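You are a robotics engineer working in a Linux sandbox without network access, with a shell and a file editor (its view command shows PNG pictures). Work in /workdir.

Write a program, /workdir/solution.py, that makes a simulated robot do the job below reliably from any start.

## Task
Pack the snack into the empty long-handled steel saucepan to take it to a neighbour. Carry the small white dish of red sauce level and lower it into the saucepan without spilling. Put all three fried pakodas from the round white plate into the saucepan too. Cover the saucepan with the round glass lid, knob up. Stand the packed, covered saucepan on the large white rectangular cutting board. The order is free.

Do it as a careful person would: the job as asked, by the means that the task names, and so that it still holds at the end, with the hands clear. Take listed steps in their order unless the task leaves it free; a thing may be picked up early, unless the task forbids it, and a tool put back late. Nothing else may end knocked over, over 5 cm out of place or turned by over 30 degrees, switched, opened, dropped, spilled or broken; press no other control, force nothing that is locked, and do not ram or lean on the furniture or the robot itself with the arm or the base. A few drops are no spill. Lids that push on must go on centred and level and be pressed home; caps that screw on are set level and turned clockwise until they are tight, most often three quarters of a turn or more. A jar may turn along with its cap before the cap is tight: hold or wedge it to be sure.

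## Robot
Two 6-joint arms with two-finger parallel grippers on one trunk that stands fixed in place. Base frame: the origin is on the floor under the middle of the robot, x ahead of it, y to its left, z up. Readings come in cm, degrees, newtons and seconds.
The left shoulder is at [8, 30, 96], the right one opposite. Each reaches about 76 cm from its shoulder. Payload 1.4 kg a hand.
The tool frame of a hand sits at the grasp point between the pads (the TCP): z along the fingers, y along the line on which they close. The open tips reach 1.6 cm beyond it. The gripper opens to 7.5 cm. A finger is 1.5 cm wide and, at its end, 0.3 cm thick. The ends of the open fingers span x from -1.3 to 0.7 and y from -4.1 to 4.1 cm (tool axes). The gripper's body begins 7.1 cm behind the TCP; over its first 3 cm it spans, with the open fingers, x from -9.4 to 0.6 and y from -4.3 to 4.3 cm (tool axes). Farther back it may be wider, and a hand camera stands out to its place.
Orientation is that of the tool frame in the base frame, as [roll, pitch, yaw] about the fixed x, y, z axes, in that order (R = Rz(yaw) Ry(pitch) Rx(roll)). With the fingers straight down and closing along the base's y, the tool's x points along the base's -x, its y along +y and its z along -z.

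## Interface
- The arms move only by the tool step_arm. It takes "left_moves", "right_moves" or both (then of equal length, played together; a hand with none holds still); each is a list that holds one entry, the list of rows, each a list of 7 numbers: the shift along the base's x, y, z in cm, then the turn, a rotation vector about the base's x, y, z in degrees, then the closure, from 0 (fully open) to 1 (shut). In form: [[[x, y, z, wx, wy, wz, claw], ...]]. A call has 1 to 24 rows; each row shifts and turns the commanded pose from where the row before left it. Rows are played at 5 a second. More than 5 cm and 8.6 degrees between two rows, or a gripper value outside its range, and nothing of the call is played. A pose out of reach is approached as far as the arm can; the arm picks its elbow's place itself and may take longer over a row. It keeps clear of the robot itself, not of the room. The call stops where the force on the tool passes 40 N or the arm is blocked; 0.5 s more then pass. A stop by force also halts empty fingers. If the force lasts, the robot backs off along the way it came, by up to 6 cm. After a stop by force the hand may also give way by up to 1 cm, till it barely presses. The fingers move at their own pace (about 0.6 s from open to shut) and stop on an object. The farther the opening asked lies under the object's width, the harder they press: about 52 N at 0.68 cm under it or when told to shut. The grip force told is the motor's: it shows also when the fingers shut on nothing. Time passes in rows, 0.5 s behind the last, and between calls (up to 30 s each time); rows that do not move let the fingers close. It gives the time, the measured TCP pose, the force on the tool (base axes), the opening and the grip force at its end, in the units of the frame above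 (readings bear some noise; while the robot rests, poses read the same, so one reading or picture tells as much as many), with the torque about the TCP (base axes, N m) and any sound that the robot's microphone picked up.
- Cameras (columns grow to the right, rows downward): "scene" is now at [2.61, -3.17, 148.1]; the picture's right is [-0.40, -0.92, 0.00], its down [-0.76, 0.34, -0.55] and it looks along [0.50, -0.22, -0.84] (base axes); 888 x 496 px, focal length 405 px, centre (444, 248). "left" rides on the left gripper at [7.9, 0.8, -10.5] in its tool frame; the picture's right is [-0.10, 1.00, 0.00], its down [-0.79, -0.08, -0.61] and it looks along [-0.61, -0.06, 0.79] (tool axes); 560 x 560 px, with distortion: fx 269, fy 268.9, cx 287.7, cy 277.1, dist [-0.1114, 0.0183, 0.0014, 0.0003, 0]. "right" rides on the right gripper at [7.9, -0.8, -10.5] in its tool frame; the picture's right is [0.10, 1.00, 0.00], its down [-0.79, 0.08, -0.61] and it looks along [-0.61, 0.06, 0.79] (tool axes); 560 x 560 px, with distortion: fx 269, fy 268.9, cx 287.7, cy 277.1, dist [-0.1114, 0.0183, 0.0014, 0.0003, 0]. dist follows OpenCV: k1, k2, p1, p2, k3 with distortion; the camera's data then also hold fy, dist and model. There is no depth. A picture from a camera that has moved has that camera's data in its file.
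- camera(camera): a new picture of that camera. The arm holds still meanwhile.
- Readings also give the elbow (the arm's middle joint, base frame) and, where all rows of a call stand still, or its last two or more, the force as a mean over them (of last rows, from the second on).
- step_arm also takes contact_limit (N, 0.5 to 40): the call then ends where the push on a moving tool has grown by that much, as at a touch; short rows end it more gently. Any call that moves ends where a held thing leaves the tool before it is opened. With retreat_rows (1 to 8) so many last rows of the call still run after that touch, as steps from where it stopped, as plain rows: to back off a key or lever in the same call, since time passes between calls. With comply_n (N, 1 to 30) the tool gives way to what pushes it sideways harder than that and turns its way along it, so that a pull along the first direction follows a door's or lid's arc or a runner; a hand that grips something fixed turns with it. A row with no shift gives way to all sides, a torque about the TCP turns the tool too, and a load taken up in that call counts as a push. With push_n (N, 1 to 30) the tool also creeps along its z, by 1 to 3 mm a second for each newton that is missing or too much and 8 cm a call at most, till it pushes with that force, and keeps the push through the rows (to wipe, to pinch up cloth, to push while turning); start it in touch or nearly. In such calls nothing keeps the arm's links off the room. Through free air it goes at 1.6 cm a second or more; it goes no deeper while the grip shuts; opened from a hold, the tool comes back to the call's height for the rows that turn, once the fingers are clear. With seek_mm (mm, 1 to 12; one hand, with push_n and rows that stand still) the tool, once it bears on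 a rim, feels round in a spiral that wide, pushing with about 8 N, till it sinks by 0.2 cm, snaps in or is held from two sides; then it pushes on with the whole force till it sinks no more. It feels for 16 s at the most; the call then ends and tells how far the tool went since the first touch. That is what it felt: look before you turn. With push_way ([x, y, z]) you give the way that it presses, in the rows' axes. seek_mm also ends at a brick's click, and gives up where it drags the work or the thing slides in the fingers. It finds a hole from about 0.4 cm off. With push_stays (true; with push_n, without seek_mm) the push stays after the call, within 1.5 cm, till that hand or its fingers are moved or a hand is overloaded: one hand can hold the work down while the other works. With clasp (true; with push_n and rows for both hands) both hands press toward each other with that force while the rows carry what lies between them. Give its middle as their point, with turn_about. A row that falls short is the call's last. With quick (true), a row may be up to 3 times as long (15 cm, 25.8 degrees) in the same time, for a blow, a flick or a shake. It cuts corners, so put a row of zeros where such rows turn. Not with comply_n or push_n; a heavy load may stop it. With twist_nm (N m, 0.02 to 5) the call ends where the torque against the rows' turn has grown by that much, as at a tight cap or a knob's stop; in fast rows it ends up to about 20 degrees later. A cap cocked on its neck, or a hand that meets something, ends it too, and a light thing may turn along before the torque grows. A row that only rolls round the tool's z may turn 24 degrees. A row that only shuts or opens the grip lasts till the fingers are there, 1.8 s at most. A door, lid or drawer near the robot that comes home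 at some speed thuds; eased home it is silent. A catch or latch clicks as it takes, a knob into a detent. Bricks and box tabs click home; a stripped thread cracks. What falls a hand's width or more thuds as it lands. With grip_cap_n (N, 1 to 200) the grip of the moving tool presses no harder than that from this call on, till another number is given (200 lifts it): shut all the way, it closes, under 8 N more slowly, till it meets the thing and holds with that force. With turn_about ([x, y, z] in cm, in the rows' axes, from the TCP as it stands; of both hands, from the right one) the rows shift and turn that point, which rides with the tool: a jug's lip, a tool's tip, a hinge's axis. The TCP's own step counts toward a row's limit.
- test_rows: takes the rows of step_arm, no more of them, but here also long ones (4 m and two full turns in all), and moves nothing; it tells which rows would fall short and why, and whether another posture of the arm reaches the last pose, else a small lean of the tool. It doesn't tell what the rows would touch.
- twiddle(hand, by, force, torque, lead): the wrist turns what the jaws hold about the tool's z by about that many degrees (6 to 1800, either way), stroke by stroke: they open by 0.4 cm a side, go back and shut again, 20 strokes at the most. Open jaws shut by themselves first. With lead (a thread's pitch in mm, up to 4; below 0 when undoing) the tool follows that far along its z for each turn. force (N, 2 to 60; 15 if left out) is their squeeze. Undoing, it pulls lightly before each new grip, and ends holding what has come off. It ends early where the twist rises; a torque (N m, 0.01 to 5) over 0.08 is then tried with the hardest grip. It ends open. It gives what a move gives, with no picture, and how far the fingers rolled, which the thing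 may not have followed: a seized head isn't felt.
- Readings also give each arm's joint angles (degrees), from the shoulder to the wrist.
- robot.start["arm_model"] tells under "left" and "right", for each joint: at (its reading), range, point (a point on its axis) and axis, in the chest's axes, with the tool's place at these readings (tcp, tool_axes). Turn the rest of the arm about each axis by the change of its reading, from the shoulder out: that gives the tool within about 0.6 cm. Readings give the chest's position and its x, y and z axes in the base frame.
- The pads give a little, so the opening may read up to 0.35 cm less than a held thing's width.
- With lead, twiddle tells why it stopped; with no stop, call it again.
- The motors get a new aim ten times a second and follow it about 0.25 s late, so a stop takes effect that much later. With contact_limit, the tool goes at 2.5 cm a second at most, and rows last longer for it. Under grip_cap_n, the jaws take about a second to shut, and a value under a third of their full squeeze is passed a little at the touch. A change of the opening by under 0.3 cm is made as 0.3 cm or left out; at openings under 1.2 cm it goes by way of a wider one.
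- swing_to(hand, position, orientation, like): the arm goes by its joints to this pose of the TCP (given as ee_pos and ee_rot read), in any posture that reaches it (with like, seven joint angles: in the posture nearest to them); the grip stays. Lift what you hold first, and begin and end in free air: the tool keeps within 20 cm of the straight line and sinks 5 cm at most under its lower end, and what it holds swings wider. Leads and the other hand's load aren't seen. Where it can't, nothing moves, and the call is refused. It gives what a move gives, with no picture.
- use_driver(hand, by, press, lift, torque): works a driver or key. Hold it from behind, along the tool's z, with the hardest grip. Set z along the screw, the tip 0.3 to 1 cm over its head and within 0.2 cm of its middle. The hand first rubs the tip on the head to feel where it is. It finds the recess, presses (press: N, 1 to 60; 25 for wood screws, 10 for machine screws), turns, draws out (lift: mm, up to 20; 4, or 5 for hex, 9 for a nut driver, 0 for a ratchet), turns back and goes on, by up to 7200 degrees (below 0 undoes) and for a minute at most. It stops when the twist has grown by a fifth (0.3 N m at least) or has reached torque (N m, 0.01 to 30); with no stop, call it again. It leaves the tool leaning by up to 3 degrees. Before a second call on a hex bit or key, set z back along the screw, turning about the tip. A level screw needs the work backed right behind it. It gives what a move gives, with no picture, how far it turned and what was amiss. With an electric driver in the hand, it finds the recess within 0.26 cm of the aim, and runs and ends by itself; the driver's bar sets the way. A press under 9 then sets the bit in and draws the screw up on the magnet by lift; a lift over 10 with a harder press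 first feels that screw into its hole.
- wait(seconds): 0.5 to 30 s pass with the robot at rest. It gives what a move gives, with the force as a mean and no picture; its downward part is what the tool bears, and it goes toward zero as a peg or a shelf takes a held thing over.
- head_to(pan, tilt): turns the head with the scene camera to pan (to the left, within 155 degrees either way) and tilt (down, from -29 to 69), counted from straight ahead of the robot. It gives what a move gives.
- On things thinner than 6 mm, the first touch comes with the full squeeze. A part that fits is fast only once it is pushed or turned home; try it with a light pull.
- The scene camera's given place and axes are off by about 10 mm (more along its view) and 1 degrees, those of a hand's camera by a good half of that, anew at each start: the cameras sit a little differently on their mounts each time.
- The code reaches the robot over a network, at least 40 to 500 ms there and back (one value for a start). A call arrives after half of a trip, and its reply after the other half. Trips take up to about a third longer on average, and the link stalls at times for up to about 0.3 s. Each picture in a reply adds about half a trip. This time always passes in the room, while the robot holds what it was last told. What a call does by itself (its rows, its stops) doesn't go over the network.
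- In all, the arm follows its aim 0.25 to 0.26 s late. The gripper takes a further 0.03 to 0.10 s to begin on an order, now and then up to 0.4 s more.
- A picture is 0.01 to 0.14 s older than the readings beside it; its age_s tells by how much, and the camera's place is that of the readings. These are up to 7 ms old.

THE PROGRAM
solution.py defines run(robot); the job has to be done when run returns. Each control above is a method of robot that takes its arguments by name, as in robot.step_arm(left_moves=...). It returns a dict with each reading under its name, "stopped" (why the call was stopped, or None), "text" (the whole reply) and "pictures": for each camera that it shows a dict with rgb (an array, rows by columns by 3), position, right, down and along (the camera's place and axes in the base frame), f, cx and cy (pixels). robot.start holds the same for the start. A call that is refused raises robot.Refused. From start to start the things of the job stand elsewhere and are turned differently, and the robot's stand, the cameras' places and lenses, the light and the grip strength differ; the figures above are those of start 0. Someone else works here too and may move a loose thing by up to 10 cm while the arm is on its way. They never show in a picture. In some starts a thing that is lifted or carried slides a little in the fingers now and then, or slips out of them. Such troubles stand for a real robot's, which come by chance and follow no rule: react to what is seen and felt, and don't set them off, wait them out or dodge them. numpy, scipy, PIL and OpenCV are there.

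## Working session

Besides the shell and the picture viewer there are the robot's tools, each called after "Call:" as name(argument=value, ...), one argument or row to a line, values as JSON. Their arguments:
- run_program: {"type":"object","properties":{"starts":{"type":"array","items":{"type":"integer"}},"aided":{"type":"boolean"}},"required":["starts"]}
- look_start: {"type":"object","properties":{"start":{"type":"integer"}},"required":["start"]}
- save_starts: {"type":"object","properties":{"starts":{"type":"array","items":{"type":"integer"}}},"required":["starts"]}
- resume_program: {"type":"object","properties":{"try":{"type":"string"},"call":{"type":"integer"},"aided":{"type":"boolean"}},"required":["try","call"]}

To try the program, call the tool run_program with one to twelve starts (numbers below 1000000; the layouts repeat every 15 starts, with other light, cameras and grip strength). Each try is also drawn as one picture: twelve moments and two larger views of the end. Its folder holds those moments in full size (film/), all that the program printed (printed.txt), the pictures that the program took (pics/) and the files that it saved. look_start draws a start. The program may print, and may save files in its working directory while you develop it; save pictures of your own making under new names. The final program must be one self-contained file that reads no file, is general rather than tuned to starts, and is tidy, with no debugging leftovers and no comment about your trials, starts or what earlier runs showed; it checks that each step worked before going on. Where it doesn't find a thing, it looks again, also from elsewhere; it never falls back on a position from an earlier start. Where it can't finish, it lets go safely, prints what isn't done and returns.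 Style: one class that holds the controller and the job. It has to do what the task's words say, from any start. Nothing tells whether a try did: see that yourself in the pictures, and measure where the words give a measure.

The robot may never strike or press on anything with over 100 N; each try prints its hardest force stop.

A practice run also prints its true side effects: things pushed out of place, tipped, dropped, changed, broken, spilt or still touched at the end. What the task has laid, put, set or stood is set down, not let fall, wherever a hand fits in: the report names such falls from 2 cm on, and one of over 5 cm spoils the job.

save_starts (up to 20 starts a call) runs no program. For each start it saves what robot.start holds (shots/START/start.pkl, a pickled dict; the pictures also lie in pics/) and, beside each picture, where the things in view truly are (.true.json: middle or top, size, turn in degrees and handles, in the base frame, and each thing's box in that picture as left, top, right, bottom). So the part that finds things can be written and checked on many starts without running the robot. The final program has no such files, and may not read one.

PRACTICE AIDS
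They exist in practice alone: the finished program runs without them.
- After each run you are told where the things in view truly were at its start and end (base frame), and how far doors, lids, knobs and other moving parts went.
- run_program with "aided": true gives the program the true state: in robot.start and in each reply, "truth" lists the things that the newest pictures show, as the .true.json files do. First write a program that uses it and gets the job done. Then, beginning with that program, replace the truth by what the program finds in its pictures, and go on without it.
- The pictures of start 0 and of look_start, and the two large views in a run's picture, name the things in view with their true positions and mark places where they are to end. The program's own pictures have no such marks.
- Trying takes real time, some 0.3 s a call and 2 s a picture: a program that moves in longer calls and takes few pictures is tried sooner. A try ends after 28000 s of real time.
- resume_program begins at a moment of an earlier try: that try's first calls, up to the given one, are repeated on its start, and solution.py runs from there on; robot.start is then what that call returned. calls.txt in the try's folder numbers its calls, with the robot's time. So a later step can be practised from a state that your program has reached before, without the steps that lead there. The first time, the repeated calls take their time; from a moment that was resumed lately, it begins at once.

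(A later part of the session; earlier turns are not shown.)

```bash
cd /workdir/dev; cat p3_move.py
```

```text
    # ------------------------------------------------------------------------ planning

    def obstacles(self, *left_out):
        """All that the hands must keep clear of, but for the named parts."""
        def pakodas(places):
            return [upright(place, PAKODA_RADIUS, place[2] + PAKODA_MIDDLE) for place in places]

        pan, plate, lid, board = (self.rim(name) for name in ("pan", "plate", "lid", "board"))
        deep, wide = self.board_axes()
        things = {
            "counter": [upright(np.zeros(3), 300, self.counter)],
            "robot": [upright(np.array([0, -28, 0]), 12, 150, end=np.array([0, 28, 0]))],
            "clutter": [upright(board + 40 * deep - 90 * wide, 30, self.counter + 8.5, end=board + 40 * deep + 90 * wide)],
            "board": [upright(board - 15 * wide + part * deep, 5, board[2], end=board + 15 * wide + part * deep)
                      for part in (-8.2, 0, 8.2)],
            "plate": [upright(plate, RIMS["plate"][0], plate[2], hollow=8.0)],
            "dish": [upright(self.rim("dish"), RIMS["dish"][0], self.rim("dish")[2])],
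            "lid": [upright(lid, RIMS["lid"][0], lid[2] + 1), upright(lid, 6, lid[2] + 2.4)],
            "knob": [upright(lid, 2, lid[2] + KNOB_OVER_RIM + 0.7)],
            "pan": [upright(pan, RIMS["pan"][0], pan[2], hollow=PAN_INSIDE)],
            "handle": [upright(pan + 10.5 * heading(self.handle), 1.4, pan[2], end=pan + HANDLE_END * heading(self.handle))],
            "floors": [upright(plate, 8.0, self.counter + PLATE_FLOOR - 0.5), upright(pan, 8.0, self.pan_floor - 0.5)],
            "pakoda": pakodas(self.loose[:1]), "others": pakodas(self.loose[1:]), "packed": pakodas(self.packed)}
        return [thing for name, parts in things.items() if name not in left_out for thing in parts]

    def parts(self, name):
        """The obstacles that go along when a thing is carried."""
        if name == "pan":
            return ("pan", "handle", "packed") + ("dish",) * self.in_pan(self.rim("dish"))
        return ("lid", "knob") if name == "lid" else (name,)

    def spare(self, hand, positions, rots):
        return reach_to_spare(self.arm[hand], self.state[STATE[hand]], positions, rots)

    def rate(self, hand, keys, liking, body, obstacles, wanted, least=0.0, overreach=-1.3):
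        """Scores of many paths through key poses: the liking for each, less what it lacks in reach
        and in wanted clearance. One that is out of reach, too tight or not among the better ones
        scores -inf."""
        positions = np.stack([np.broadcast_to(position, (len(liking), 3)) for position, _ in keys], 1)
        rots = np.stack([np.broadcast_to(rot, (len(liking), 3, 3)) for _, rot in keys], 1)

        def strain(spare):
            return np.where(spare > overreach, 1.5 * np.maximum(0.8 - spare, 0) ** 2, np.inf)

        scores = liking - strain(self.spare(hand, positions, rots).min(axis=1))
        for count, steps in ((5000, 1), (400, 5)):
            best = np.argsort(-scores)[:min(count, np.isfinite(scores).sum())]
            scores = np.full(len(liking), -np.inf)
            for first in range(0, len(best), 100):
                part = best[first:first + 100]
                poses = between(positions[part], rots[part], steps)
                room = clearance(placed(body, *poses), obstacles)
                lack = np.maximum(wanted - room, 0) ** 2
                score = liking[part] - 4 * lack.mean(axis=1) - 4 * lack.max(axis=1)
                score -= strain(self.spare(hand, *poses).min(axis=1))
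                scores[part] = np.where(room.min(axis=1) > least, score, -np.inf)
        return scores

    def body(self, hand, gap, spacing=2.0):
        points = hand_points(gap, self.mount[hand], spacing)
        return np.vstack([points, self.held.points]) if self.held else points

    def radial(self, hand, point):
        return bearing(point - self.arm[hand].points[0])

    def distance(self, hand, point):
        return flat(point - self.arm[hand].points[1])

    # ------------------------------------------------------------------------ moving

    def play(self, rows, **options):
        """Play each hand's rows together; tell why they were stopped, if they were."""
        count = max(len(part) for part in rows.values())
        rows = {hand: [[*map(float, row), self.claw[hand]] for row in list(part) + [STILL] * (count - len(part))]
                for hand, part in rows.items()}
        for first in range(0, count, 24):
            moves = {hand + "_moves": [part[first:first + 24]] for hand, part in rows.items()}
            self.reading = self.robot.step_arm(**moves, **options)
            stopped = self.reading["stopped"] or ""
            if self.held:
                self.follow_hold(rows.get(self.held.hand, [])[first:first + 24], stopped)
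            if stopped:
                break
        return stopped

    def follow_hold(self, rows, stopped):
        """Keep track of the pose commanded to the loaded hand, and notice if the load slides or is gone.
        A load that only shifts in the fingers stops the arm just as one that falls out."""
        held, grip, reached = self.held, GRIPS[self.held.name], self.read_pose(self.held.hand)
        for row in np.array(rows):
            held.aim = held.aim[0] + row[:3], turn(row[3:6] * DEG) @ held.aim[1]
        if stopped:
            held.slack = held.slack + way_between(reached, held.aim) if STALLED in stopped else STILL
            held.aim = reached
        if held.name == "pan" and not held.slid and grip.widths[0] < self.gap(held.hand) < held.width - PAN_SLID:
            held.slid, drop = True, 0.75 * grip.slide * UP @ self.pose(held.hand)[1]
            held.middle, held.points = held.middle - drop, held.points - drop
            raise Setback("the saucepan slid in the fingers")
        if SHIFTED in stopped and self.gap(held.hand) > grip.widths[0]:
            self.set_gap(held.hand, 0, grip.force)
            held.width = self.gap(held.hand)
        if self.gap(held.hand) < grip.widths[0]:
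            tcp, tool = self.pose(held.hand)
            self.way_out[held.hand] = self.way_out[held.hand] or [(tcp + 3 * UP, tool)]
            self.note_release()
            raise Setback(f"the {held.name} slipped out of the fingers")

    def note_release(self):
        """What was held now lies below where the hand had it."""
        held, self.held = self.held, None
        tcp, tool = self.pose(held.hand)
        place = tcp + tool @ held.middle
        angle = turn_between(held.grasp.rots[0], tool)[2]
        self.note_move(held.name, held.grasp.middle, place, angle)
        if held.name != "pakoda":
            self.forget(held.name, 0.6)

    def as_read(self, hand, position, rot):
        """The pose that the arm reads when the tool truly is at a pose."""
        arm, offsets = self.arm[hand], self.state[STATE[hand]]
        seed = np.array([arm.axes[0, 2] * self.radial(hand, position), 0.4, 1.2, 0.8, np.pi / 2, 0.0])
        joints, miss = inverse(SimpleNamespace(**{**vars(arm), "at": arm.at - offsets}), position, rot, seed)
        if miss > 1.5:
            raise Setback(f"the {hand} hand can't reach {np.round(position).tolist()}")
        return forward(arm, joints)[:2]

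    def rows_through(self, hand, keys, pace):
        """Rows that take the tool straight from pose to pose, easing off at each."""
        poses = [self.read_pose(hand)] + [self.as_read(hand, *key) for key in keys]
        return [row for ends in zip(poses, poses[1:]) for row in straight_rows(way_between(*ends), pace)] + [STILL]

    def bear(self, rows):
        """Play rows with a load. The soft arm bears it by trailing its command, but a call that
        ends with a long lead counts as stalled and lets the arm sag. So the command is slackened
        at the end of the call, and the slack is taken up at the start of the next."""
        held = self.held
        rows = straight_rows(held.slack, 2.0) + rows
        heavy = length((way_between(self.pose(held.hand), held.aim) + held.slack)[3:]) > SAFE_LEAD
        held.slack = heavy * FRICTION_SHARE * (way_between(self.read_pose(held.hand), held.aim) + held.slack)
        return self.play({held.hand: rows + [STILL, -held.slack / 2, -held.slack / 2] * bool(heavy)})

    def go(self, hand, keys, pace):
        """Take the tool through poses; a loaded arm that stalls takes up its load once more."""
        rows = self.rows_through(hand, keys, pace)
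        if not self.held:
            return self.play({hand: rows})
        for part in np.array_split(rows, 1 + len(rows) // 18):
            stopped = self.bear(list(part))
            if STALLED in stopped:
                stopped = self.bear([STILL])
            if stopped:
                self.held.slack = STILL
                break
        return stopped

    def move(self, hand, position, rot, pace=1.5, within=0.3, tries=8):
        """Move the tool straight to a pose and correct what the soft joints leave over.
        Gives the distance by which it stays short."""
        corrected = 0.0
        for count in range(tries):
            stopped = self.go(hand, [(position, rot)], pace)
            tcp, tool = self.pose(hand)
            miss = max(length(position - tcp), 0.2 * length(turn_between(tool, rot)) / DEG)
            corrected += miss
            if miss < within or (stopped and SHIFTED not in stopped) or (count > 2 and corrected > 3):
                break
        return length(position - tcp)

    def withdraw(self, hand):
        """Leave a narrow place by the way on which the hand came in."""
        keys, self.way_out[hand] = self.way_out[hand], ()
        if keys:
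            self.play({hand: self.rows_through(hand, keys, 1.2)})

    def travel(self, hand, position, rot, tries=3):
        """Take the tool to a pose through free air: up and back, across, then out and down.
        Where the wrist can't turn the short way round, it unwinds halfway."""
        self.withdraw(hand)
        here, now = self.pose(hand)
        level = bool(self.held) and self.held.name != "pakoda"
        rises, backs = [0, 2.5, 5, 8, 11, 14], [0, 3, 7]
        up, back, end_up, end_back, unwind = grid(rises, backs, rises, backs, [0] if level else [0, 1])
        first = here + np.outer(up, UP) - np.outer(back, heading(self.radial(hand, here)))
        last = position + np.outer(end_up, UP) - np.outer(end_back, heading(self.radial(hand, position)))
        middle = (first + last) / 2
        bulge = np.maximum(np.minimum(self.distance(hand, first), self.distance(hand, last)) - 3 - self.distance(hand, middle), 0)
        middle += bulge[:, None] * heading(self.radial(hand, middle))
        halfway = np.where(unwind[:, None, None], leaning(self.radial(hand, middle), 20 * DEG),
                           turn(turn_between(now, rot) / 2) @ now)
        keys = [(here, now), (first, now), (middle, halfway), (last, rot), (position, rot)]
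        way = length(first - here) + length(last - first) + length(position - last)
        body = self.body(hand, max(self.gap(hand), 7.5 * (1 - self.claw[hand])))
        obstacles = self.obstacles(*self.parts(self.held.name) if self.held else ())
        ends = np.array([here, position]), np.array([now, rot])
        least = min(*clearance(placed(body, *ends), obstacles), 0.2) - 0.3
        liking = -0.04 * way - 3 * unwind - 0.1 * (up + end_up) * level - 0.1 * (np.sign(up + back) + np.sign(end_up + end_back))
        scores = self.rate(hand, keys, liking, body, obstacles, 2.5, least, overreach=min(*self.spare(hand, *ends), -1) - 0.3)
        best = scores.argmax()
        if np.isinf(scores[best]):
            raise Setback(f"the {hand} hand has no free way")
        keys = [(first[best], now)] + [(middle[best], halfway[best])] * bool(unwind[best] or bulge[best])
        keys += [(last[best], rot), (position, rot)]
        stopped = self.go(hand, keys, GRIPS[self.held.name].pace if self.held else 4.0)
        if tries > 1 and SHIFTED in stopped:
            self.travel(hand, position, rot, tries - 1)
        elif stopped:
            raise Setback(f"the {hand} hand was stopped on its way: {stopped}")

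    def move_both(self, poses):
        return self.play({hand: self.rows_through(hand, [pose], 4.0) for hand, pose in poses.items()})

    def set_gap(self, hand, gap, force=200):
        """Open or close the jaws to a width, pressing no harder than a force."""
        self.claw[hand] = float(np.clip(1 - gap / 7.5, 0, 1))
        for _ in range(4):
            before = self.gap(hand)
            self.play({hand: [STILL] * 3}, grip_cap_n=force)
            if force > 8 or abs(self.gap(hand) - before) < 0.06:
                break

    def park_pose(self, hand):
        side = SIDE[hand]
        return np.array([20.0, side * 54.0, self.counter + 19]), leaning(side * 55 * DEG, 30 * DEG)

    def park(self, *hands):
        for hand in hands:
            if length(self.pose(hand)[0] - self.park_pose(hand)[0]) > 5:
                self.travel(hand, *self.park_pose(hand))
```

```bash
cd /workdir/dev; cat p5_job.py
```

```text
    # ------------------------------------------------------------------------ taking and setting down

    def grasps(self, hand, name):
        """The best grasp of each kind that a hand has of a thing."""
        middle = self.place_of(name)
        radial, swings = self.radial(hand, middle), degrees(-50, 50, 10)
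        kinds = len(swings)
        if name == "pakoda":
            tilt, roll, swing = grid(degrees(4, 34, 6), degrees(-100, 100, 20), swings)
            rots = leaning(radial + swing, tilt, roll)
            rise = fingertip_rise(hand_points(GRIPS[name].gap, self.mount[hand], 2.0), rots, 0.1)
            positions = middle - rots @ PAKODA_IN_HAND + np.outer(rise, UP)
            across = np.cos(2 * bearing(rots[:, :, 1]) - np.angle(self.narrow))
            liking = 2 * across - np.abs(tilt - 8 * DEG) - 2 * np.abs(rots[:, 2, 1]) - 2 * rise
        elif name == "lid":
            tilt, swing = grid(degrees(46, 64, 3), swings)
            rots = leaning(radial + swing, tilt)
            positions, liking = middle + KNOB_OVER_RIM * UP - 0.4 * rots[:, :, 2], -np.abs(tilt - 50 * DEG)
        else:
            tilts, liked = (degrees(23, 56, 3), 26 * DEG) if name == "dish" else (degrees(45, 65, 5), 50 * DEG)
            side, tilt, swing = grid([1, -1], tilts, swings)
            positions, rots = pinch_pose(name, middle, radial + swing, side, tilt)
            liking, kinds = -3 * np.abs(tilt - liked), kinds if name == "dish" else 1
        grip = GRIPS[name]
        places, poses = self.as_it_lies(name, positions, rots)
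        scores = self.rate(hand, [(places + grip.height * UP, poses), (places, poses)], liking - 0.4 * np.abs(swing),
                           hand_points(grip.gap, self.mount[hand], 1.2), self.obstacles("knob" if name == "lid" else name),
                           0.9 if name == "pakoda" else 1.8).reshape(-1, kinds)
        best = (scores.argmax(axis=1) + kinds * np.arange(len(scores)))[np.isfinite(scores.max(axis=1))]
        if not len(best):
            raise Setback(f"the {hand} hand can't get at the {name}")
        return SimpleNamespace(middle=middle, positions=positions[best], rots=rots[best], scores=scores.ravel()[best])

    def plan_carry(self, hand, name, spots, liking, support, entry=None, grasps=None):
        """The best way to take a thing and set it down level at one of the spots, or None.

        The liking is given for each spot, or for each spot and each of the turns in TURNS.
        """
        grasps = grasps or (self.held.grasp if self.held else self.grasps(hand, name))
        shapes = np.array([thing_points(name, self.handle + angle) for angle in TURNS])
        room = clearance(spots[:, None, None] + shapes, self.obstacles("counter", "floors", *support, *self.parts(name)))
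        liking = np.where(room > 0.1, liking - 2 * np.maximum(GRIPS[name].room - room, 0) ** 2 - 0.1 * np.abs(TURNS), -np.inf)
        spot, angle = np.nonzero(np.isfinite(liking))
        grasp, pair = grid(np.arange(len(grasps.scores)), np.arange(len(spot)))
        spot, angle = spot[pair], angle[pair]
        if not len(spot):
            return None
        positions, rots = carried(grasps.positions[grasp], grasps.rots[grasp], grasps.middle, spots[spot], TURNS[angle])
        keys, tight = [positions + GRIPS[name].hover * UP, positions], name == "dish" and "pan" in support
        if entry is not None:
            keys.insert(0, positions + entry - spots[spot])
        scores = self.rate(hand, [(key, rots) for key in keys], grasps.scores[grasp] + liking[spot, angle],
                           hand_points(GRIPS[name].parting, self.mount[hand], 0.8 if tight else 2.0),
                           self.obstacles(*self.parts(name)), 0.9 if tight else 1.8)
        best = scores.argmax()
        if np.isinf(scores[best]):
            return None
        return SimpleNamespace(score=scores[best], middle=grasps.middle, position=grasps.positions[grasp[best]],
                               rot=grasps.rots[grasp[best]], spot=spots[spot[best]],
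                               keys=[(key[best], rots[best]) for key in keys])

    def grasp(self, hand, name, planner):
        """Look at a thing and grasp it as the planner says."""
        grip = GRIPS[name]
        self.park(*set(HANDS) - {hand})
        self.claw[hand] = 1 - grip.gap / 7.5
        for attempt in range(4):
            was = self.place_of(name)
            self.look_at(hand, name, needed(planner(), name).rot)
            plan = needed(planner(), name)
            position, rot = self.as_it_lies(name, plan.position, plan.rot)
            above = position + grip.height * UP, rot
            self.travel(hand, *above)
            self.move(hand, *above, within=0.45)
            place = self.check_place(hand, name)
            if place is None and attempt and flat(plan.middle - was) < 1:
                place = plan.middle
            if place is not None and flat(place - plan.middle) < 1.5:
                break
        else:
            raise Setback(f"the {name} doesn't stay where it is")
        position = position + place - plan.middle
        self.way_out[hand] = [above]
        if self.move(hand, position, rot, pace=0.9, within=0.25, tries=3 if name == "pakoda" else 8) > 0.9:
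            raise Setback(f"the hand met something on its way to the {name}")
        over = self.pose(hand)[0][2] - position[2]
        if name == "pakoda" and over > 0.2:
            # Fingertips that press on the floor would stall under so light a squeeze.
            self.play({hand: [np.r_[1.6 * over * UP, 0, 0, 0], STILL]})
        middle, aim = (place - at_height(position, self.pose(hand)[0][2])) @ rot, self.read_pose(hand)
        self.set_gap(hand, 0, grip.force)
        if not grip.widths[0] < self.gap(hand) < grip.widths[1]:
            self.set_gap(hand, grip.gap)
            raise Setback(f"the fingers missed the {name}")
        grasp = SimpleNamespace(middle=place, positions=(place - plan.rot @ middle)[None], rots=plan.rot[None],
                                scores=np.zeros(1))
        self.held = SimpleNamespace(hand=hand, name=name, width=self.gap(hand), middle=middle, grasp=grasp, aim=aim,
                                    points=middle + thing_points(name, self.handle) @ plan.rot, slack=STILL, slid=False)

    def take(self, hand, name, planner):
        """Grasp a thing and lift it. A pakoda that feels wide is grasped anew, across its other side."""
        self.grasp(hand, name, planner)
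        if name == "pakoda" and self.gap(hand) > PAKODA_NARROW:
            self.narrow = -2 * np.exp(2j * bearing(self.held.grasp.rots[0][:, 1]))
            self.held = None
            self.set_gap(hand, GRIPS[name].gap)
            self.grasp(hand, name, planner)
        self.lift()

    def lift(self):
        """Raise what is held clear of its support."""
        hand, name, grip = self.held.hand, self.held.name, GRIPS[self.held.name]
        position, rot = self.over_start()
        self.way_out[hand] = ()
        self.move(hand, position, rot, pace=0.8, within=grip.within + 0.4)
        if position[2] - self.pose(hand)[0][2] > 0.6 * grip.hover:
            raise Setback(f"the {name} doesn't come up")

    def set_down(self, planner, target=None):
        """Carry what is held to where the planner says, lower it, let go and rise."""
        hand, name = self.held.hand, self.held.name
        grip, steady = GRIPS[name], False
        for _ in range(4):
            plan = needed(planner(), name)
            self.travel(hand, *plan.keys[0])
            self.move(hand, *plan.keys[0], pace=1.0, within=grip.within)
            was = self.rim(target or name)
            place = self.check_place(hand, target) if target else was
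            if place is None and steady:
                place = was
            if place is None:
                self.travel(hand, *self.over_start())
                if self.sight(self.picture("scene"), target) is None:
                    raise Setback(f"the {target} isn't where it was")
                steady = flat(self.rim(target) - was) < 1
            elif flat(place - was) < 1.5:
                break
        else:
            raise Setback(f"the {target} doesn't stay where it is")
        keys = [(position + place - was, rot) for position, rot in plan.keys]
        for count, key in enumerate(keys[1:]):
            self.way_out[hand] = keys[count::-1]
            short = self.move(hand, *key, pace=1.0) if name == "pakoda" or key is not keys[-1] else self.land(*key)
            if short > grip.slide:
                raise Setback(f"the {name} met something on its way down")
        self.let_go()
        self.withdraw(hand)

    def over_start(self):
        """The pose in which the loaded hand was just after lifting."""
        return self.held.grasp.positions[0] + GRIPS[self.held.name].hover * UP, self.held.grasp.rots[0]

    def land(self, position, rot):
        """Lower what is held to a pose and hand its weight over to what lies below, so that the
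        soft arm neither presses nor springs back on letting go. Gives how far it stays above."""
        hand = self.held.hand
        for count in range(3):
            stopped = self.go(hand, [(position, rot)], 0.7)
            lags = not count and not stopped and 0.6 < self.pose(hand)[0][2] - position[2] < 2
            if not lags and SHIFTED not in stopped:
                break
        goal, self.held.slack = self.as_read(hand, position, rot), STILL
        for _ in range(3):
            before = self.read_pose(hand)[0][2]
            eased = at_height(goal[0], before - 0.3), goal[1]
            self.play({hand: straight_rows(way_between(self.held.aim, eased), 0.8) + [STILL]})
            if before - self.read_pose(hand)[0][2] < 0.4:
                return self.pose(hand)[0][2] - position[2]
            if self.pose(hand)[0][2] < position[2] - 2:
                break
        raise Setback(f"nothing bears the {self.held.name}")

    def let_go(self):
        hand, name = self.held.hand, self.held.name
        if name in ("pan", "lid"):
            tcp, tool = self.pose(hand)
            self.way_out[hand] = [(tcp + GRIPS[name].height * UP, tool)]
        self.note_release()
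        self.set_gap(hand, self.gap(hand) + GRIPS[name].parting)

    def resting(self, name, places, base):
        """Where a thing's rim is when it stands at places on a support of this height."""
        places = np.atleast_2d(places)
        return np.c_[places[:, :2], np.full(len(places), self.counter + base + RIMS[name][1])]

    # ------------------------------------------------------------------------ the job

    def bring_pan_near(self):
        """Unless it stands so already, stand the saucepan where the left hand can work deep inside it."""
        def liking(spots, handles):
            away = np.abs(wrap(handles - self.radial("left", spots)[:, None] + 65 * DEG))
            return (-0.5 * np.maximum(self.distance("left", spots) - PACKING_DISTANCE, 0)[:, None] ** 2
                    - 8 * np.maximum(away - 55 * DEG, 0) ** 2)

        def planner():
            pan = self.rim("pan")
            nearest = min(pan[0], self.rim("lid")[0] - 0.5, self.rim("plate")[0] - 1.5)
            spots = np.stack(grid(nearest + np.arange(0, 9, 1.5), np.arange(-15, 25, 1.0)), 1)
            spots = self.resting("pan", spots, 0)
            spots = spots[np.abs(self.distance("left", spots) - PACKING_DISTANCE) < 4]
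            merit = liking(spots, self.handle + TURNS) - 0.03 * flat(spots - pan)[:, None]
            return self.plan_carry("right", "pan", spots, merit, ())

        if liking(self.rim("pan")[None], np.array([self.handle])).item() < -2.5:
            self.take("right", "pan", planner)
            self.set_down(planner)

    def plan_insertion(self, grasps=None):
        """The best way to stand the dish in the saucepan, to one side as the left arm sees it."""
        pan = self.rim("pan")
        radial = self.radial("left", pan)
        angle, radius = grid(degrees(-175, 180, 10), [2.7, 3.1])
        spots = self.resting("dish", pan + radius[:, None] * heading(radial + angle), self.base["pan"] + PAN_FLOOR)
        liking = -2 * np.abs(np.abs(angle) - 85 * DEG) * (len(self.packed) < 3) + 0.6 * (radius - 3)
        entry = pan + (RIMS["dish"][1] + 1.2) * UP - 1.5 * heading(radial)
        return self.plan_carry("left", "dish", spots, liking[:, None], ("pan",), entry, grasps)

    def dish_spot(self):
        """Where in the saucepan the dish stands or is going to stand; None if there is no room for it."""
        if self.in_pan(self.rim("dish")):
            return self.rim("dish")
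        side, tilt = grid([1, -1], degrees(23, 29, 3))
        azimuth = np.full(len(side), self.radial("left", self.rim("pan")))
        positions, rots = pinch_pose("dish", np.zeros(3), azimuth, side, tilt)
        plan = self.plan_insertion(SimpleNamespace(middle=np.zeros(3), positions=positions, rots=rots,
                                                   scores=np.zeros(len(side))))
        return plan and plan.spot

    def unpack_one(self):
        """Choose a pakoda that lies in the dish's way to be laid anew, the innermost first."""
        packed = sorted(self.packed, key=lambda place: flat(place - self.rim("pan")))
        for k in [*range(len(packed)), 0]:
            self.packed = packed[:k] + packed[k + 1:]
            if self.dish_spot() is not None:
                break
        self.loose.insert(0, packed[k])
        self.delivered -= 1

    def plan_slot(self):
        """The best way to lay a pakoda in the saucepan. The side away from the dish's spot is
        filled from as near to the left shoulder as the hand gets."""
        pan = self.rim("pan")
        radial = self.radial("left", pan)
        angle, radius = grid(degrees(-135, 135, 7.5), [3.8, 4.5, 5.2])
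        slots = self.pakoda_level(pan) + radius[:, None] * heading(radial + angle)
        dish = needed(self.dish_spot(), "dish")
        room = np.min([flat(slots - dish) - 2.5] + [flat(slots - place) for place in self.packed], axis=0)
        room -= 2 * PAKODA_RADIUS
        slot, swing, tilt, roll = grid(np.flatnonzero(room > -0.8), degrees(-80, 80, 20), degrees(4, 36, 8),
                                       degrees(-120, 120, 15))
        if not len(slot):
            return None
        rots = leaning(radial + swing, tilt, roll)
        body = hand_points((self.held.width if self.held else 3.4) + GRIPS["pakoda"].parting, self.mount["left"], 0.8)
        fall = np.maximum(fingertip_rise(body, rots, 0.2), 0.2)
        positions = slots[slot] + np.outer(fall, UP) - rots @ PAKODA_IN_HAND
        entry = pan + (PAKODA_MIDDLE + 2.0) * UP - 1.5 * heading(radial) - rots @ PAKODA_IN_HAND
        liking = 2 * np.abs(angle[slot]) - 3 * np.maximum(0.6 - room[slot], 0) ** 2 + 0.4 * radius[slot] - fall
        keys = [entry, positions + GRIPS["pakoda"].hover * UP, positions]
        obstacles = self.obstacles("pakoda", "packed") + [upright(place, 0.6, place[2] + 0.4) for place in self.packed]
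        scores = self.rate("left", [(key, rots) for key in keys], liking, body, obstacles, 0.9)
        best = scores.argmax()
        if np.isinf(scores[best]):
            return None
        return SimpleNamespace(keys=[(key[best], rots[best]) for key in keys])

    def pack_pakodas(self):
        def planner():
            grasps = self.grasps("left", "pakoda")
            best = (grasps.scores - 0.4 * length(turn_between(grasps.rots, slot.keys[0][1]))).argmax()
            return SimpleNamespace(middle=grasps.middle, position=grasps.positions[best], rot=grasps.rots[best])

        self.bring_pan_near()
        self.park("right")
        for _ in range(PAKODAS + 4):
            self.look_into_pan("left")
            self.loose.sort(key=lambda place: self.distance("left", place))
            if self.packed and self.dish_spot() is None:
                self.unpack_one()
            counts = len(self.packed), self.delivered
            if min(counts) >= PAKODAS:
                return
            if not self.loose:
                self.see_loose(self.look_at("left", "plate"))
            if not self.loose and max(counts) >= PAKODAS:
                return
            if not self.loose:
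                raise Setback("a pakoda is missing")
            slot = needed(self.plan_slot(), "pakoda")
            self.take("left", "pakoda", planner)
            self.set_down(self.plan_slot, "pan")
            self.delivered += 1
        raise Setback("the pakodas aren't all in the saucepan")

    def pack_dish(self):
        """Lower the dish into the saucepan. Where the hand can't take it steeply enough for that,
        the dish first goes onto the empty plate, which is nearer."""
        def to_plate():
            spots = self.resting("dish", self.rim("plate"), PLATE_FLOOR)
            return self.plan_carry("left", "dish", spots, np.zeros((1, 1)), ("plate",))

        if not self.in_pan(self.rim("dish")):
            self.bring_pan_near()
            direct = self.plan_insertion()
            if (direct is None or direct.score < -2.5) and flat(self.rim("dish") - self.rim("plate")) > 4:
                self.take("left", "dish", to_plate)
                self.set_down(to_plate, "plate")
            self.take("left", "dish", self.plan_insertion)
            self.set_down(self.plan_insertion, "pan")
        view = self.look_into_pan("left")
        if self.find(view, "dish") is None or not self.in_pan(self.rim("dish")):
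            raise Setback("the dish doesn't show in the saucepan")

    def stand_on_board(self):
        def planner():
            deep, wide = self.board_axes()
            back, aside = grid(np.arange(-4.8, 0.1, 0.6), np.arange(-9, 9.1, 1.5))
            spots = self.resting("pan", self.rim("board") + np.outer(back, deep) + np.outer(aside, wide), RIMS["board"][1])
            liking = (-0.6 * np.maximum(10.5 - self.on_board(spots), 0) ** 2
                      - 0.25 * np.maximum(self.distance("right", spots) - 60, 0) ** 2)
            handles = self.handle + TURNS
            under_hand = np.maximum(np.abs(wrap(handles - self.radial("right", spots)[:, None])) - 140 * DEG, 0)
            overhang = np.maximum(4.5 - self.on_board(spots[:, None] + RIMS["pan"][0] * heading(handles)), 0)
            return self.plan_carry("right", "pan", spots, liking[:, None] - 4 * under_hand - 0.3 * overhang ** 2, ("board",))

        if self.on_board(self.rim("pan")) < 7.4:
            self.take("right", "pan", planner)
            self.set_down(planner, "board")
        self.look_at("right", "pan")
        if self.on_board(self.rim("pan")) < 7.4:
            raise Setback("the saucepan doesn't stand on the board")

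    def cover(self):
        """Lay the lid on the saucepan; lift and shift it again until it lies level in its seat."""
        def planner():
            seat = self.lid_seat()
            radial = self.radial("right", seat)
            beside = 0 if self.covered else 3 * heading(radial) + 10 * heading(radial + np.pi / 2)
            return self.plan_carry("right", "lid", seat[None], np.zeros((1, 1)), ("pan", "handle"), seat + 4 * UP - beside)

        if not self.covered:
            position, rot = needed(planner(), "lid").keys[-1]
            self.travel("right", position + 5 * UP - 3 * heading(self.radial("right", position)), rot)
            self.sight(self.picture("right"), "pan")
        for _ in range(5):
            if self.covered:
                self.look_at("right", "lid")
                if not self.tilt["lid"].any() and flat(self.rim("lid") - self.rim("pan")) < 1.6:
                    return
            target = None if self.covered else "pan"
            self.take("right", "lid", planner)
            self.set_down(planner, target)
        raise Setback("the lid doesn't lie in its seat")

    def put_back(self):
        """Set down what is held where it was taken or, if the fingers barely hold it, where it is."""
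        if self.held and self.held.slid:
            self.put_down_here()
        elif self.held:
            hand, grasp = self.held.hand, self.held.grasp
            self.travel(hand, *self.over_start())
            self.move(hand, *self.over_start(), pace=1.0, within=GRIPS[self.held.name].within)
            self.way_out[hand] = [self.over_start()]
            self.land(grasp.positions[0], grasp.rots[0])
            self.let_go()

    def put_down_here(self):
        """Lower what is held straight onto whatever lies below it."""
        if self.held:
            tcp, tool = self.pose(self.held.hand)
            lowest = placed(self.held.points, tcp, tool)[:, 2].min()
            floor = self.counter + self.support(self.held.name, tcp + tool @ self.held.middle)
            self.way_out[self.held.hand] = [(tcp, tool)]
            self.land(tcp - (lowest - floor) * UP, tool)
            self.let_go()

    def recover(self):
        """Put back what is held, clear the view and look at everything anew."""
        self.put_back()
        self.park(*HANDS)
        self.survey()

    def attempt(self, step, *arguments):
        """Do a step and tell whether it worked."""
        try:
            step(*arguments)
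            return True
        except (Setback, self.robot.Refused) as setback:
            print("Setback:", setback)
            return False

    def do_job(self):
        steps = [(self.prepare, "readying the hands"), (self.survey, "finding the things"),
                 (self.calibrate, "measuring the arms"), (self.pack_pakodas, "putting the pakodas into the saucepan"),
                 (self.pack_dish, "lowering the dish into the saucepan"),
                 (self.stand_on_board, "standing the saucepan on the board"), (self.cover, "covering the saucepan")]
        setbacks, in_order = 0, True
        while steps and setbacks < MOST_SETBACKS:
            if in_order or not self.known("board"):
                in_order = self.attempt(steps[0][0])
                steps = steps[in_order:]
            else:
                in_order = self.attempt(self.recover)
            setbacks += not in_order
        self.attempt(self.put_back)
        self.attempt(self.put_down_here)
        for hand in self.mount:
            self.attempt(self.park, hand)
        print("Not done: " + "; ".join(label for _, label in steps) if steps else "The job is done.")
```

```bash
cd /workdir/dev; cat p2_core.py
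```

```text
class SnackPacker:
    """The controller of both arms and the job that they do."""

    def __init__(self, robot):
        self.robot = robot
        self.reading = robot.start
        chest = np.array(robot.start["chest position"], float)
        self.arm = {hand: read_arm(robot.start["arm_model"][hand], chest) for hand in HANDS}
        self.claw = dict.fromkeys(HANDS, 0.0)
        self.mount = {}
        self.base = dict.fromkeys(RIMS, 0.0)
        self.tilt = dict.fromkeys(GRIPS, np.zeros(3))
        self.handle, self.narrow = 0.0, 0j
        self.loose, self.packed, self.lookalikes, self.delivered = [], [], None, 0
        self.held = self.head = None
        self.way_out = dict.fromkeys(HANDS, ())
        self.state = np.zeros(STATE_SIZE)
        self.state[STATE["counter"]] = COUNTER_HEIGHT
        self.cov = np.eye(STATE_SIZE)
        self.forget("scene", [0.8, 0.8, 1.5, DEG, DEG, DEG])
        self.forget("counter", 0.5)
        for name in RIMS:
            self.forget(name, 30.0)
        for hand in HANDS:
            arm = self.arm[hand]
            working = inverse(arm, arm.points[1] + [46, 0, 0], leaning(0, 25 * DEG), arm.at)[0]
            shift = forward(arm, working)[2][:3] / 0.5
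            self.cov[np.ix_(STATE[hand], STATE[hand])] = np.linalg.inv(np.eye(6) / (3.5 * DEG) ** 2 + shift.T @ shift)

    # ------------------------------------------------------------------------ estimates

    def forget(self, name, spread):
        """Make a part of the state as uncertain as given, and independent of the rest."""
        index = STATE[name]
        self.cov[index, :] = self.cov[:, index] = 0
        self.cov[index, index] = np.square(spread)

    def known(self, name):
        return bool(self.cov[STATE[name][0], STATE[name][0]] < 10 ** 2)

    @property
    def counter(self):
        return self.state[STATE["counter"]][0]

    def rim(self, name, state=None):
        """The middle of a thing's rim."""
        state = self.state if state is None else state
        return np.r_[state[STATE[name][:2]], state[STATE["counter"]] + self.base[name] + RIMS[name][1]]

    @property
    def pan_floor(self):
        return self.counter + self.base["pan"] + PAN_FLOOR

    @property
    def covered(self):
        return self.base["lid"] > LID_ON_PAN - 1

    def lid_seat(self):
        return self.resting("lid", self.rim("pan"), self.base["pan"] + LID_ON_PAN)[0]

    def as_it_lies(self, name, positions, rots):
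        """Tool poses meant for a level thing, tipped along with it."""
        tipped, middle = turn(self.tilt[name]), self.place_of(name)
        return middle + (positions - middle) @ tipped.T, tipped @ rots

    def place_of(self, name):
        """The middle of a thing's rim, or of the pakoda whose turn it is."""
        return self.loose[0] if name == "pakoda" else self.rim(name)

    def board_axes(self):
        """The directions of the board's depth, away from the robot, and of its width."""
        yaw = self.state[STATE["board"]][2]
        return heading(yaw), heading(yaw + np.pi / 2)

    def on_board(self, points):
        """How far points lie inside the board's edges."""
        return (BOARD_SIZE / 2 - np.abs((points - self.rim("board")) @ np.array(self.board_axes()).T)).min(axis=-1)

    def in_pan(self, point):
        return bool(flat(point - self.rim("pan")) < PAN_INSIDE - 1)

    def support(self, name, place):
        """The height over the counter of what bears a thing at a place."""
        if name == "lid" and flat(place - self.rim("pan")) < 5:
            return self.base["pan"] + LID_ON_PAN
        if name in ("dish", "pakoda") and self.in_pan(place):
            return self.base["pan"] + PAN_FLOOR
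        if name in ("dish", "pakoda") and flat(place - self.rim("plate")) < RIMS["plate"][0]:
            return self.base["plate"] + PLATE_FLOOR
        return RIMS["board"][1] if name != "board" and self.known("board") and self.on_board(place) > 0 else 0.0

    def pakoda_level(self, place):
        """The middle of a pakoda that lies at a place."""
        return at_height(place, self.counter + self.support("pakoda", place) + PAKODA_MIDDLE)

    def note_move(self, name, was, place, angle=0.0):
        """Bring the estimates up to date with the move of a thing and of what lies in it or on it."""
        def borne(point):
            return name in ("pan", "plate") and flat(point - was) < RIMS[name][0] - 1

        def along(point):
            return carried(point, np.eye(3), was, place, angle)[0]

        if name == "pakoda":
            self.loose.pop(0)
            (self.packed if self.in_pan(place) else self.loose).append(self.pakoda_level(place))
            return
        self.state[STATE[name][:2]] = place[:2]
        self.base[name], self.tilt[name] = self.support(name, place), np.zeros(3)
        for other in ("dish", "lid"):
            if borne(self.rim(other)) and self.base[other] > 0:
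                self.note_move(other, self.rim(other), along(self.rim(other)))
                self.forget(other, 0.6)
        for places in (self.loose, self.packed):
            places[:] = [self.pakoda_level(along(point)) if borne(point) else point for point in places]
        if name == "pan":
            self.handle = wrap(self.handle + angle)

    def joints(self, hand):
        return np.array(self.reading[hand + "_joint angles"])[JOINTS] * DEG

    def read_pose(self, hand):
        return (np.array(self.reading[hand + "_ee_pos"], float),
                Rotation.from_euler("xyz", self.reading[hand + "_ee_rot"], degrees=True).as_matrix())

    def exact_joints(self, hand):
        """The joint readings, refined by the finer reading of the tool's pose."""
        return inverse(self.arm[hand], *self.read_pose(hand), self.joints(hand))[0]

    def pose(self, hand):
        """The tool's true pose as far as it is known."""
        return forward(self.arm[hand], self.exact_joints(hand) + self.state[STATE[hand]])[:2]

    def in_reach(self, points):
        """Whether points lie in the arms' reach and not among the things behind the board's middle."""
        behind = ((points - self.rim("board")) @ self.board_axes()[0] > 2) & (self.on_board(points) < -1)
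        near = np.min([flat(points - arm.points[1]) for arm in self.arm.values()], axis=0) < 78
        return near & ~(behind & self.known("board"))

    def gap(self, hand):
        return self.reading[hand + "_finger_gap"]

    # ------------------------------------------------------------------------ seeing

    def picture(self, camera):
        view = read_picture(self.robot.camera(camera=camera)["pictures"][camera])
        view.camera, view.given = camera, (view.position, view.axes)
        if camera in self.mount:
            view.joints = self.exact_joints(camera)
            view.hidden = self.gripper_mask(camera)
        if camera in self.mount or camera == "scene":
            self.forget("play", PLAY)
            self.state[STATE["play"]] = 0
            view.position, view.axes = self.camera_pose(view, self.state)
        hidden = np.zeros(view.grey.shape, np.uint8)
        for shape in self.own_shapes(camera):
            points = (shape - view.position) @ view.axes.T
            if points[:, 2].max() > 0.5:
                pixels = np.clip(to_pixels(view, points[points[:, 2] > 0.5]), -3000, 3000).astype(np.int32)
                cv2.fillConvexPoly(hidden, cv2.convexHull(pixels), 1)
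        view.hidden = view.hidden | (cv2.dilate(hidden, np.ones((7, 7))) > 0)
        return view

    def own_shapes(self, camera):
        """Clouds of points round what the robot itself puts in a camera's way."""
        shapes = [placed(self.held.points, *self.pose(self.held.hand))] if self.held else []
        ball = np.vstack([circle(1, 8) @ np.roll(np.eye(3), k, axis=0) for k in range(3)])
        for hand in self.mount if camera == "scene" else ():
            tcp, tool, _, joints = forward(self.arm[hand], self.exact_joints(hand) + self.state[STATE[hand]])
            body, lens = tcp + tool @ [-3, 0, -8], tcp + tool @ self.mount[hand].position
            links = [(joints[1], joints[2], 6), (joints[2], joints[3], 5), (joints[3], body, 5),
                     (body, tcp + tool @ [-1, 0, -2], 4), (tcp - 12 * tool[:, 2], lens, 1.8)]
            shapes += [np.vstack([start + radius * ball, end + radius * ball]) for start, end, radius in links]
        return shapes

    def camera_pose(self, view, state):
        error = state[STATE[view.camera]]
        if view.camera == "scene":
            position, axes = view.given
            return position + error[:3] @ axes, turn(error[3:]) @ axes
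        tcp, tool = forward(self.arm[view.camera], view.joints + error)[:2]
        play, mount = state[STATE["play"]], self.mount[view.camera]
        tool = turn(play[3:]) @ tool
        return tcp + play[:3] + tool @ mount.position, mount.axes @ tool.T

    def gripper_mask(self, hand):
        """The pixels that the hand's own gripper hides at its present opening."""
        masks = self.mount[hand].masks
        nearest = min(masks, key=lambda gap: abs(gap - self.gap(hand)))
        width = 5 + 2 * int(12 * abs(nearest - self.gap(hand)))
        return cv2.dilate(masks[nearest], np.ones((5, width))) > 0

    def calibrate_mount(self, hand):
        """Fit the hand camera's mount to a picture of the open fingers; tell whether it fits well."""
        view = self.picture(hand)
        tcp, tool = self.read_pose(hand)
        position, axes = view.given
        mount = fit_mount(view, SIDE[hand], self.gap(hand), (position - tcp) @ tool, axes @ tool)
        mount.masks = {self.gap(hand): gripper_outline(view)[0]}
        mount.view = view
        view.hidden = cv2.dilate(mount.masks[self.gap(hand)], np.ones((15, 15))) > 0
        self.mount[hand] = mount
        return mount.good

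    def candidates(self, view, name, near, within):
        """Values of a thing's state at which its outline shows in a picture, the best first."""
        middle, cell = at_height(near, self.rim(name)[2]), 0.5 if name == "board" else 0.25
        if name == "board":
            shapes = [(silhouette(name, np.zeros(3), yaw), [yaw]) for yaw in degrees(-85, 90, 5)]
        else:
            middle -= SAUCE_DEPTH * UP * (name == "dish")
            radius = SAUCE_RADIUS - 0.2 if name == "dish" else RIMS[name][0]
            shapes = [(circle(radius * scale, 144), []) for scale in (0.92, 0.96, 1.0, 1.04, 1.08)]
        plan = plan_view(view, name, middle, within + flat(shapes[-1][0]).max() + 2, cell)
        responses = outline_responses(plan, [outline for outline, _ in shapes])
        response = responses.max(axis=0) * (flat(plan.points - middle) < within) * (self.in_reach(plan.points) | (name == "board"))
        return [np.r_[plan.points[cell][:2], shapes[responses[:, cell[0], cell[1]].argmax()][1]]
                for cell in peaks(response, int(2 / plan.cell), 0.08)[:40] if looks_like(view, name, plan.points[cell])]

    def outline(self, view, name, state):
        """A thing's outline in a camera's axes, if the state is as given."""
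        position, axes = self.camera_pose(view, state)
        eye = position - self.rim(name, state)
        return (silhouette(name, eye, *state[STATE[name][2:]]) - eye) @ axes.T

    def fit_thing(self, view, name, guess, mean, cov, spans=None):
        spans = spans or ((6, 4, 3, 2) if view.camera == "scene" else (12, 8, 5, 3, 3))
        free = np.r_[STATE[view.camera], STATE["counter"], STATE[name], STATE["play"][:6 * (view.camera in HANDS)]]
        return fit_outline(view, name, lambda state: self.outline(view, name, state), guess, mean, cov, free, spans)

    def fit_in_place(self, view, name, guess=None, spans=None):
        """Fit a thing's outline, taking it to be where it was."""
        index, cov = STATE[name][:2], self.cov.copy()
        cov[index, index] += 0.1 ** 2
        return self.fit_thing(view, name, self.state if guess is None else guess, self.state, cov, spans)

    def search(self, view, name, near, within):
        """The best fit of a thing's outline anywhere near a place in a picture, or None."""
        index = STATE[name]
        loose = self.cov.copy()
        loose[index, :] = loose[:, index] = 0
        loose[index, index] = 100.0

        def fit_from(place):
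            guess = self.state.copy()
            guess[index] = place
            return self.fit_thing(view, name, guess, guess, loose)

        def good(fit):
            position, axes = self.camera_pose(view, fit.state)
            fitted = SimpleNamespace(**{**vars(view), "position": position, "axes": axes})
            return fit.support > 0.4 and fit.match > 0.58 and looks_like(fitted, name, self.rim(name, fit.state))

        fits = [fit_from(place) for place in self.candidates(view, name, near, within)[:4]]
        best = max(fits, key=lambda fit: fit.support, default=None)
        if best and best.match < 0.8:
            fits += [fit_from(best.state[index] + np.pad(nudge[:2], (0, len(index) - 2))) for nudge in circle(0.8, 5)]
        return max(filter(good, fits), key=lambda fit: fit.support, default=None)

    def sight(self, view, name, near=None, within=13.0):
        """Find a thing in a picture and update all estimates with it. At the place where the
        thing was, a part of its outline will do; elsewhere most of it has to show.

        Gives the middle of its rim as it lies relative to that camera, or None if it isn't seen.
        """
        index, was = STATE[name], self.rim(name)
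        fit, moved = self.fit_in_place(view, name), False
        if not self.known(name) or fit.match < 0.8 or fit.support < 0.5:
            other = self.search(view, name, was if near is None else near, within)
            if other and not (self.known(name) and other.support < fit.support + 0.1 and fit.match > 0.6):
                jump = other.state[index] - self.state[index]
                spread = (other.cov + self.cov)[np.ix_(index, index)]
                moved = flat(jump) > 3 or jump @ np.linalg.solve(spread, jump) > 3.5 * len(index)
                fit = other if moved else self.fit_in_place(view, name, other.state, (3, 3))
            elif not self.known(name) or fit.support < 0.11 or fit.match < max(0.45, 0.9 - 1.5 * fit.support):
                return None
            elif fit.support < 0.33 or fit.match < 0.55:
                return was
        self.state, self.cov = fit.state, fit.cov
        if moved and name == "lid" and self.covered:
            shift, self.state[index] = self.rim(name) - was, was[:2]
            self.note_move("pan", self.rim("pan"), self.rim("pan") + shift)
        elif moved:
            self.note_move(name, was, self.rim(name))
        view.position, view.axes = self.camera_pose(view, self.state)
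        return self.as_felt(view, self.rim(name))

    def as_felt(self, view, point):
        """Where to send the tool for a point seen in a picture: the hand's play is taken out."""
        if view.camera == "scene":
            return point
        state = self.state.copy()
        state[STATE["play"]] = 0
        position, axes = self.camera_pose(view, state)
        return position + (view.axes @ (point - view.position)) @ axes

    def in_view(self, view, eyes, axes, points):
        """Which points a camera shows from one pose or from many, with the saucepan's wall in the way."""
        rays = points - eyes[..., None, :]
        seen = visible(view, to_pixels(view, rays @ np.swapaxes(axes, -1, -2)))
        pan = self.rim("pan")
        to_rim = np.clip((points[:, 2] + 0.5 - pan[2]) / np.minimum(rays[..., 2], -0.1), 0, 1)[..., None]
        inside = [flat(points - share * to_rim * rays - pan) < 8.4 for share in np.linspace(0, 1, 5)]
        return seen & (np.all(inside, axis=0) | ~np.any(inside, axis=0))

    def see_pakodas(self, view, known, middle, radius):
        """The pakodas that a picture shows round a point, and those known ones that it can't show."""
        found = [self.as_felt(view, place) for place in find_pakodas(view, middle, radius)]
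        return found + [place for place in known if all(flat(place - other) > 2.5 for other in found) and
                        (flat(place - middle) > radius or
                         not self.in_view(view, view.position, view.axes, place + circle(1.3, 6)).all())]

    def see_loose(self, view):
        """Find the pakodas on the plate and, while some are missing, those that lie astray. What
        looked like a pakoda elsewhere at the very first look is left alone."""
        plate = self.pakoda_level(self.rim("plate"))
        self.loose = self.see_pakodas(view, [], plate, 9.0)
        around = self.see_pakodas(view, [], plate - PLATE_FLOOR * UP, 36.0)
        if self.lookalikes is None:
            self.lookalikes = [place for place in around if flat(place - plate) > RIMS["plate"][0] + 1]
        for place in around:
            if (len(self.loose) + len(self.packed) < PAKODAS and self.in_reach(place)
                    and flat(place - self.rim("pan")) > RIMS["pan"][0]
                    and self.in_view(view, view.position, view.axes, place[None]).all()
                    and all(flat(place - other) > 3 for other in self.lookalikes + self.loose)):
                self.loose.append(self.pakoda_level(place))

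    def sight_cover(self, view):
        """Find how the lid lies on the saucepan. Its tilt tells where the saucepan is beneath it."""
        fit = fit_band(view, "lid", self.lid_seat())
        if fit.support < 0.5:
            return None
        place, (rise, *tilt) = self.as_felt(view, self.lid_seat() + fit.state[:3]), fit.state[2:]
        self.state[STATE["lid"]], self.base["lid"] = place[:2], self.base["pan"] + LID_ON_PAN + max(rise, 0)
        self.tilt["lid"] = np.r_[tilt, 0] * (length(tilt) + max(rise, 0) * 4 * DEG > 3.4 * DEG)
        if self.tilt["lid"].any():
            miss = np.cross(UP, self.tilt["lid"]) * max(MISS_PER_TILT, 1 / length(tilt))
            self.state[STATE["pan"]] = (place - miss)[:2]
        return self.rim("lid")

    def sight_dish(self, view):
        """Find the dish by its sauce or, where that lies askew, by its rim, which also shows how it leans."""
        self.note_move("dish", self.rim("dish"), self.rim("dish"))
        fit = fit_band(view, "dish", self.rim("dish")) if self.fit_in_place(view, "dish").match < 0.8 else None
        if fit is None or fit.support < 0.6:
            return self.sight(view, "dish")
        place, tilt = self.as_felt(view, self.rim("dish") + fit.state[:3]), fit.state[3:]
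        self.state[STATE["dish"]], self.tilt["dish"] = place[:2], np.r_[tilt, 0] * (length(tilt) > 4 * DEG)
        self.base["dish"] += DISH_FOOT * length(self.tilt["dish"])
        return at_height(place, self.rim("dish")[2])

    def find(self, view, name):
        """Where a picture shows a thing, at or near the place where it was; None if it doesn't."""
        if name == "lid" and self.covered and view.camera in HANDS:
            return self.sight_cover(view)
        if name == "dish" and view.camera in HANDS:
            return self.sight_dish(view)
        if name != "pakoda":
            return self.sight(view, name)
        was = self.loose[0]
        found = self.see_pakodas(view, [], was, 3.0)
        if not found:
            return None
        self.loose[0] = min(found, key=lambda place: flat(place - was))
        self.narrow = 0.6 * self.narrow + narrow_side(view, self.loose[0])
        return self.loose[0]

    def sight_all(self, view, first):
        """Find one thing in a picture, then refine the estimates with the others that it shows
        well; gives the place of the first."""
        place = self.find(view, first)
        for name in [name for name in RIMS if name != first and not (self.covered and name in ("pan", "lid"))]:
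            eye = view.position - self.rim(name)
            outline = self.rim(name) + silhouette(name, eye, *self.state[STATE[name][2:]])
            if length(eye) < min(45, 2 * eye[2]) and self.in_view(view, view.position, view.axes, outline).mean() > 0.75:
                fit = self.fit_in_place(view, name)
                if fit.match > 0.8 and fit.support > 0.5:
                    self.state, self.cov = fit.state, fit.cov
        return place
```

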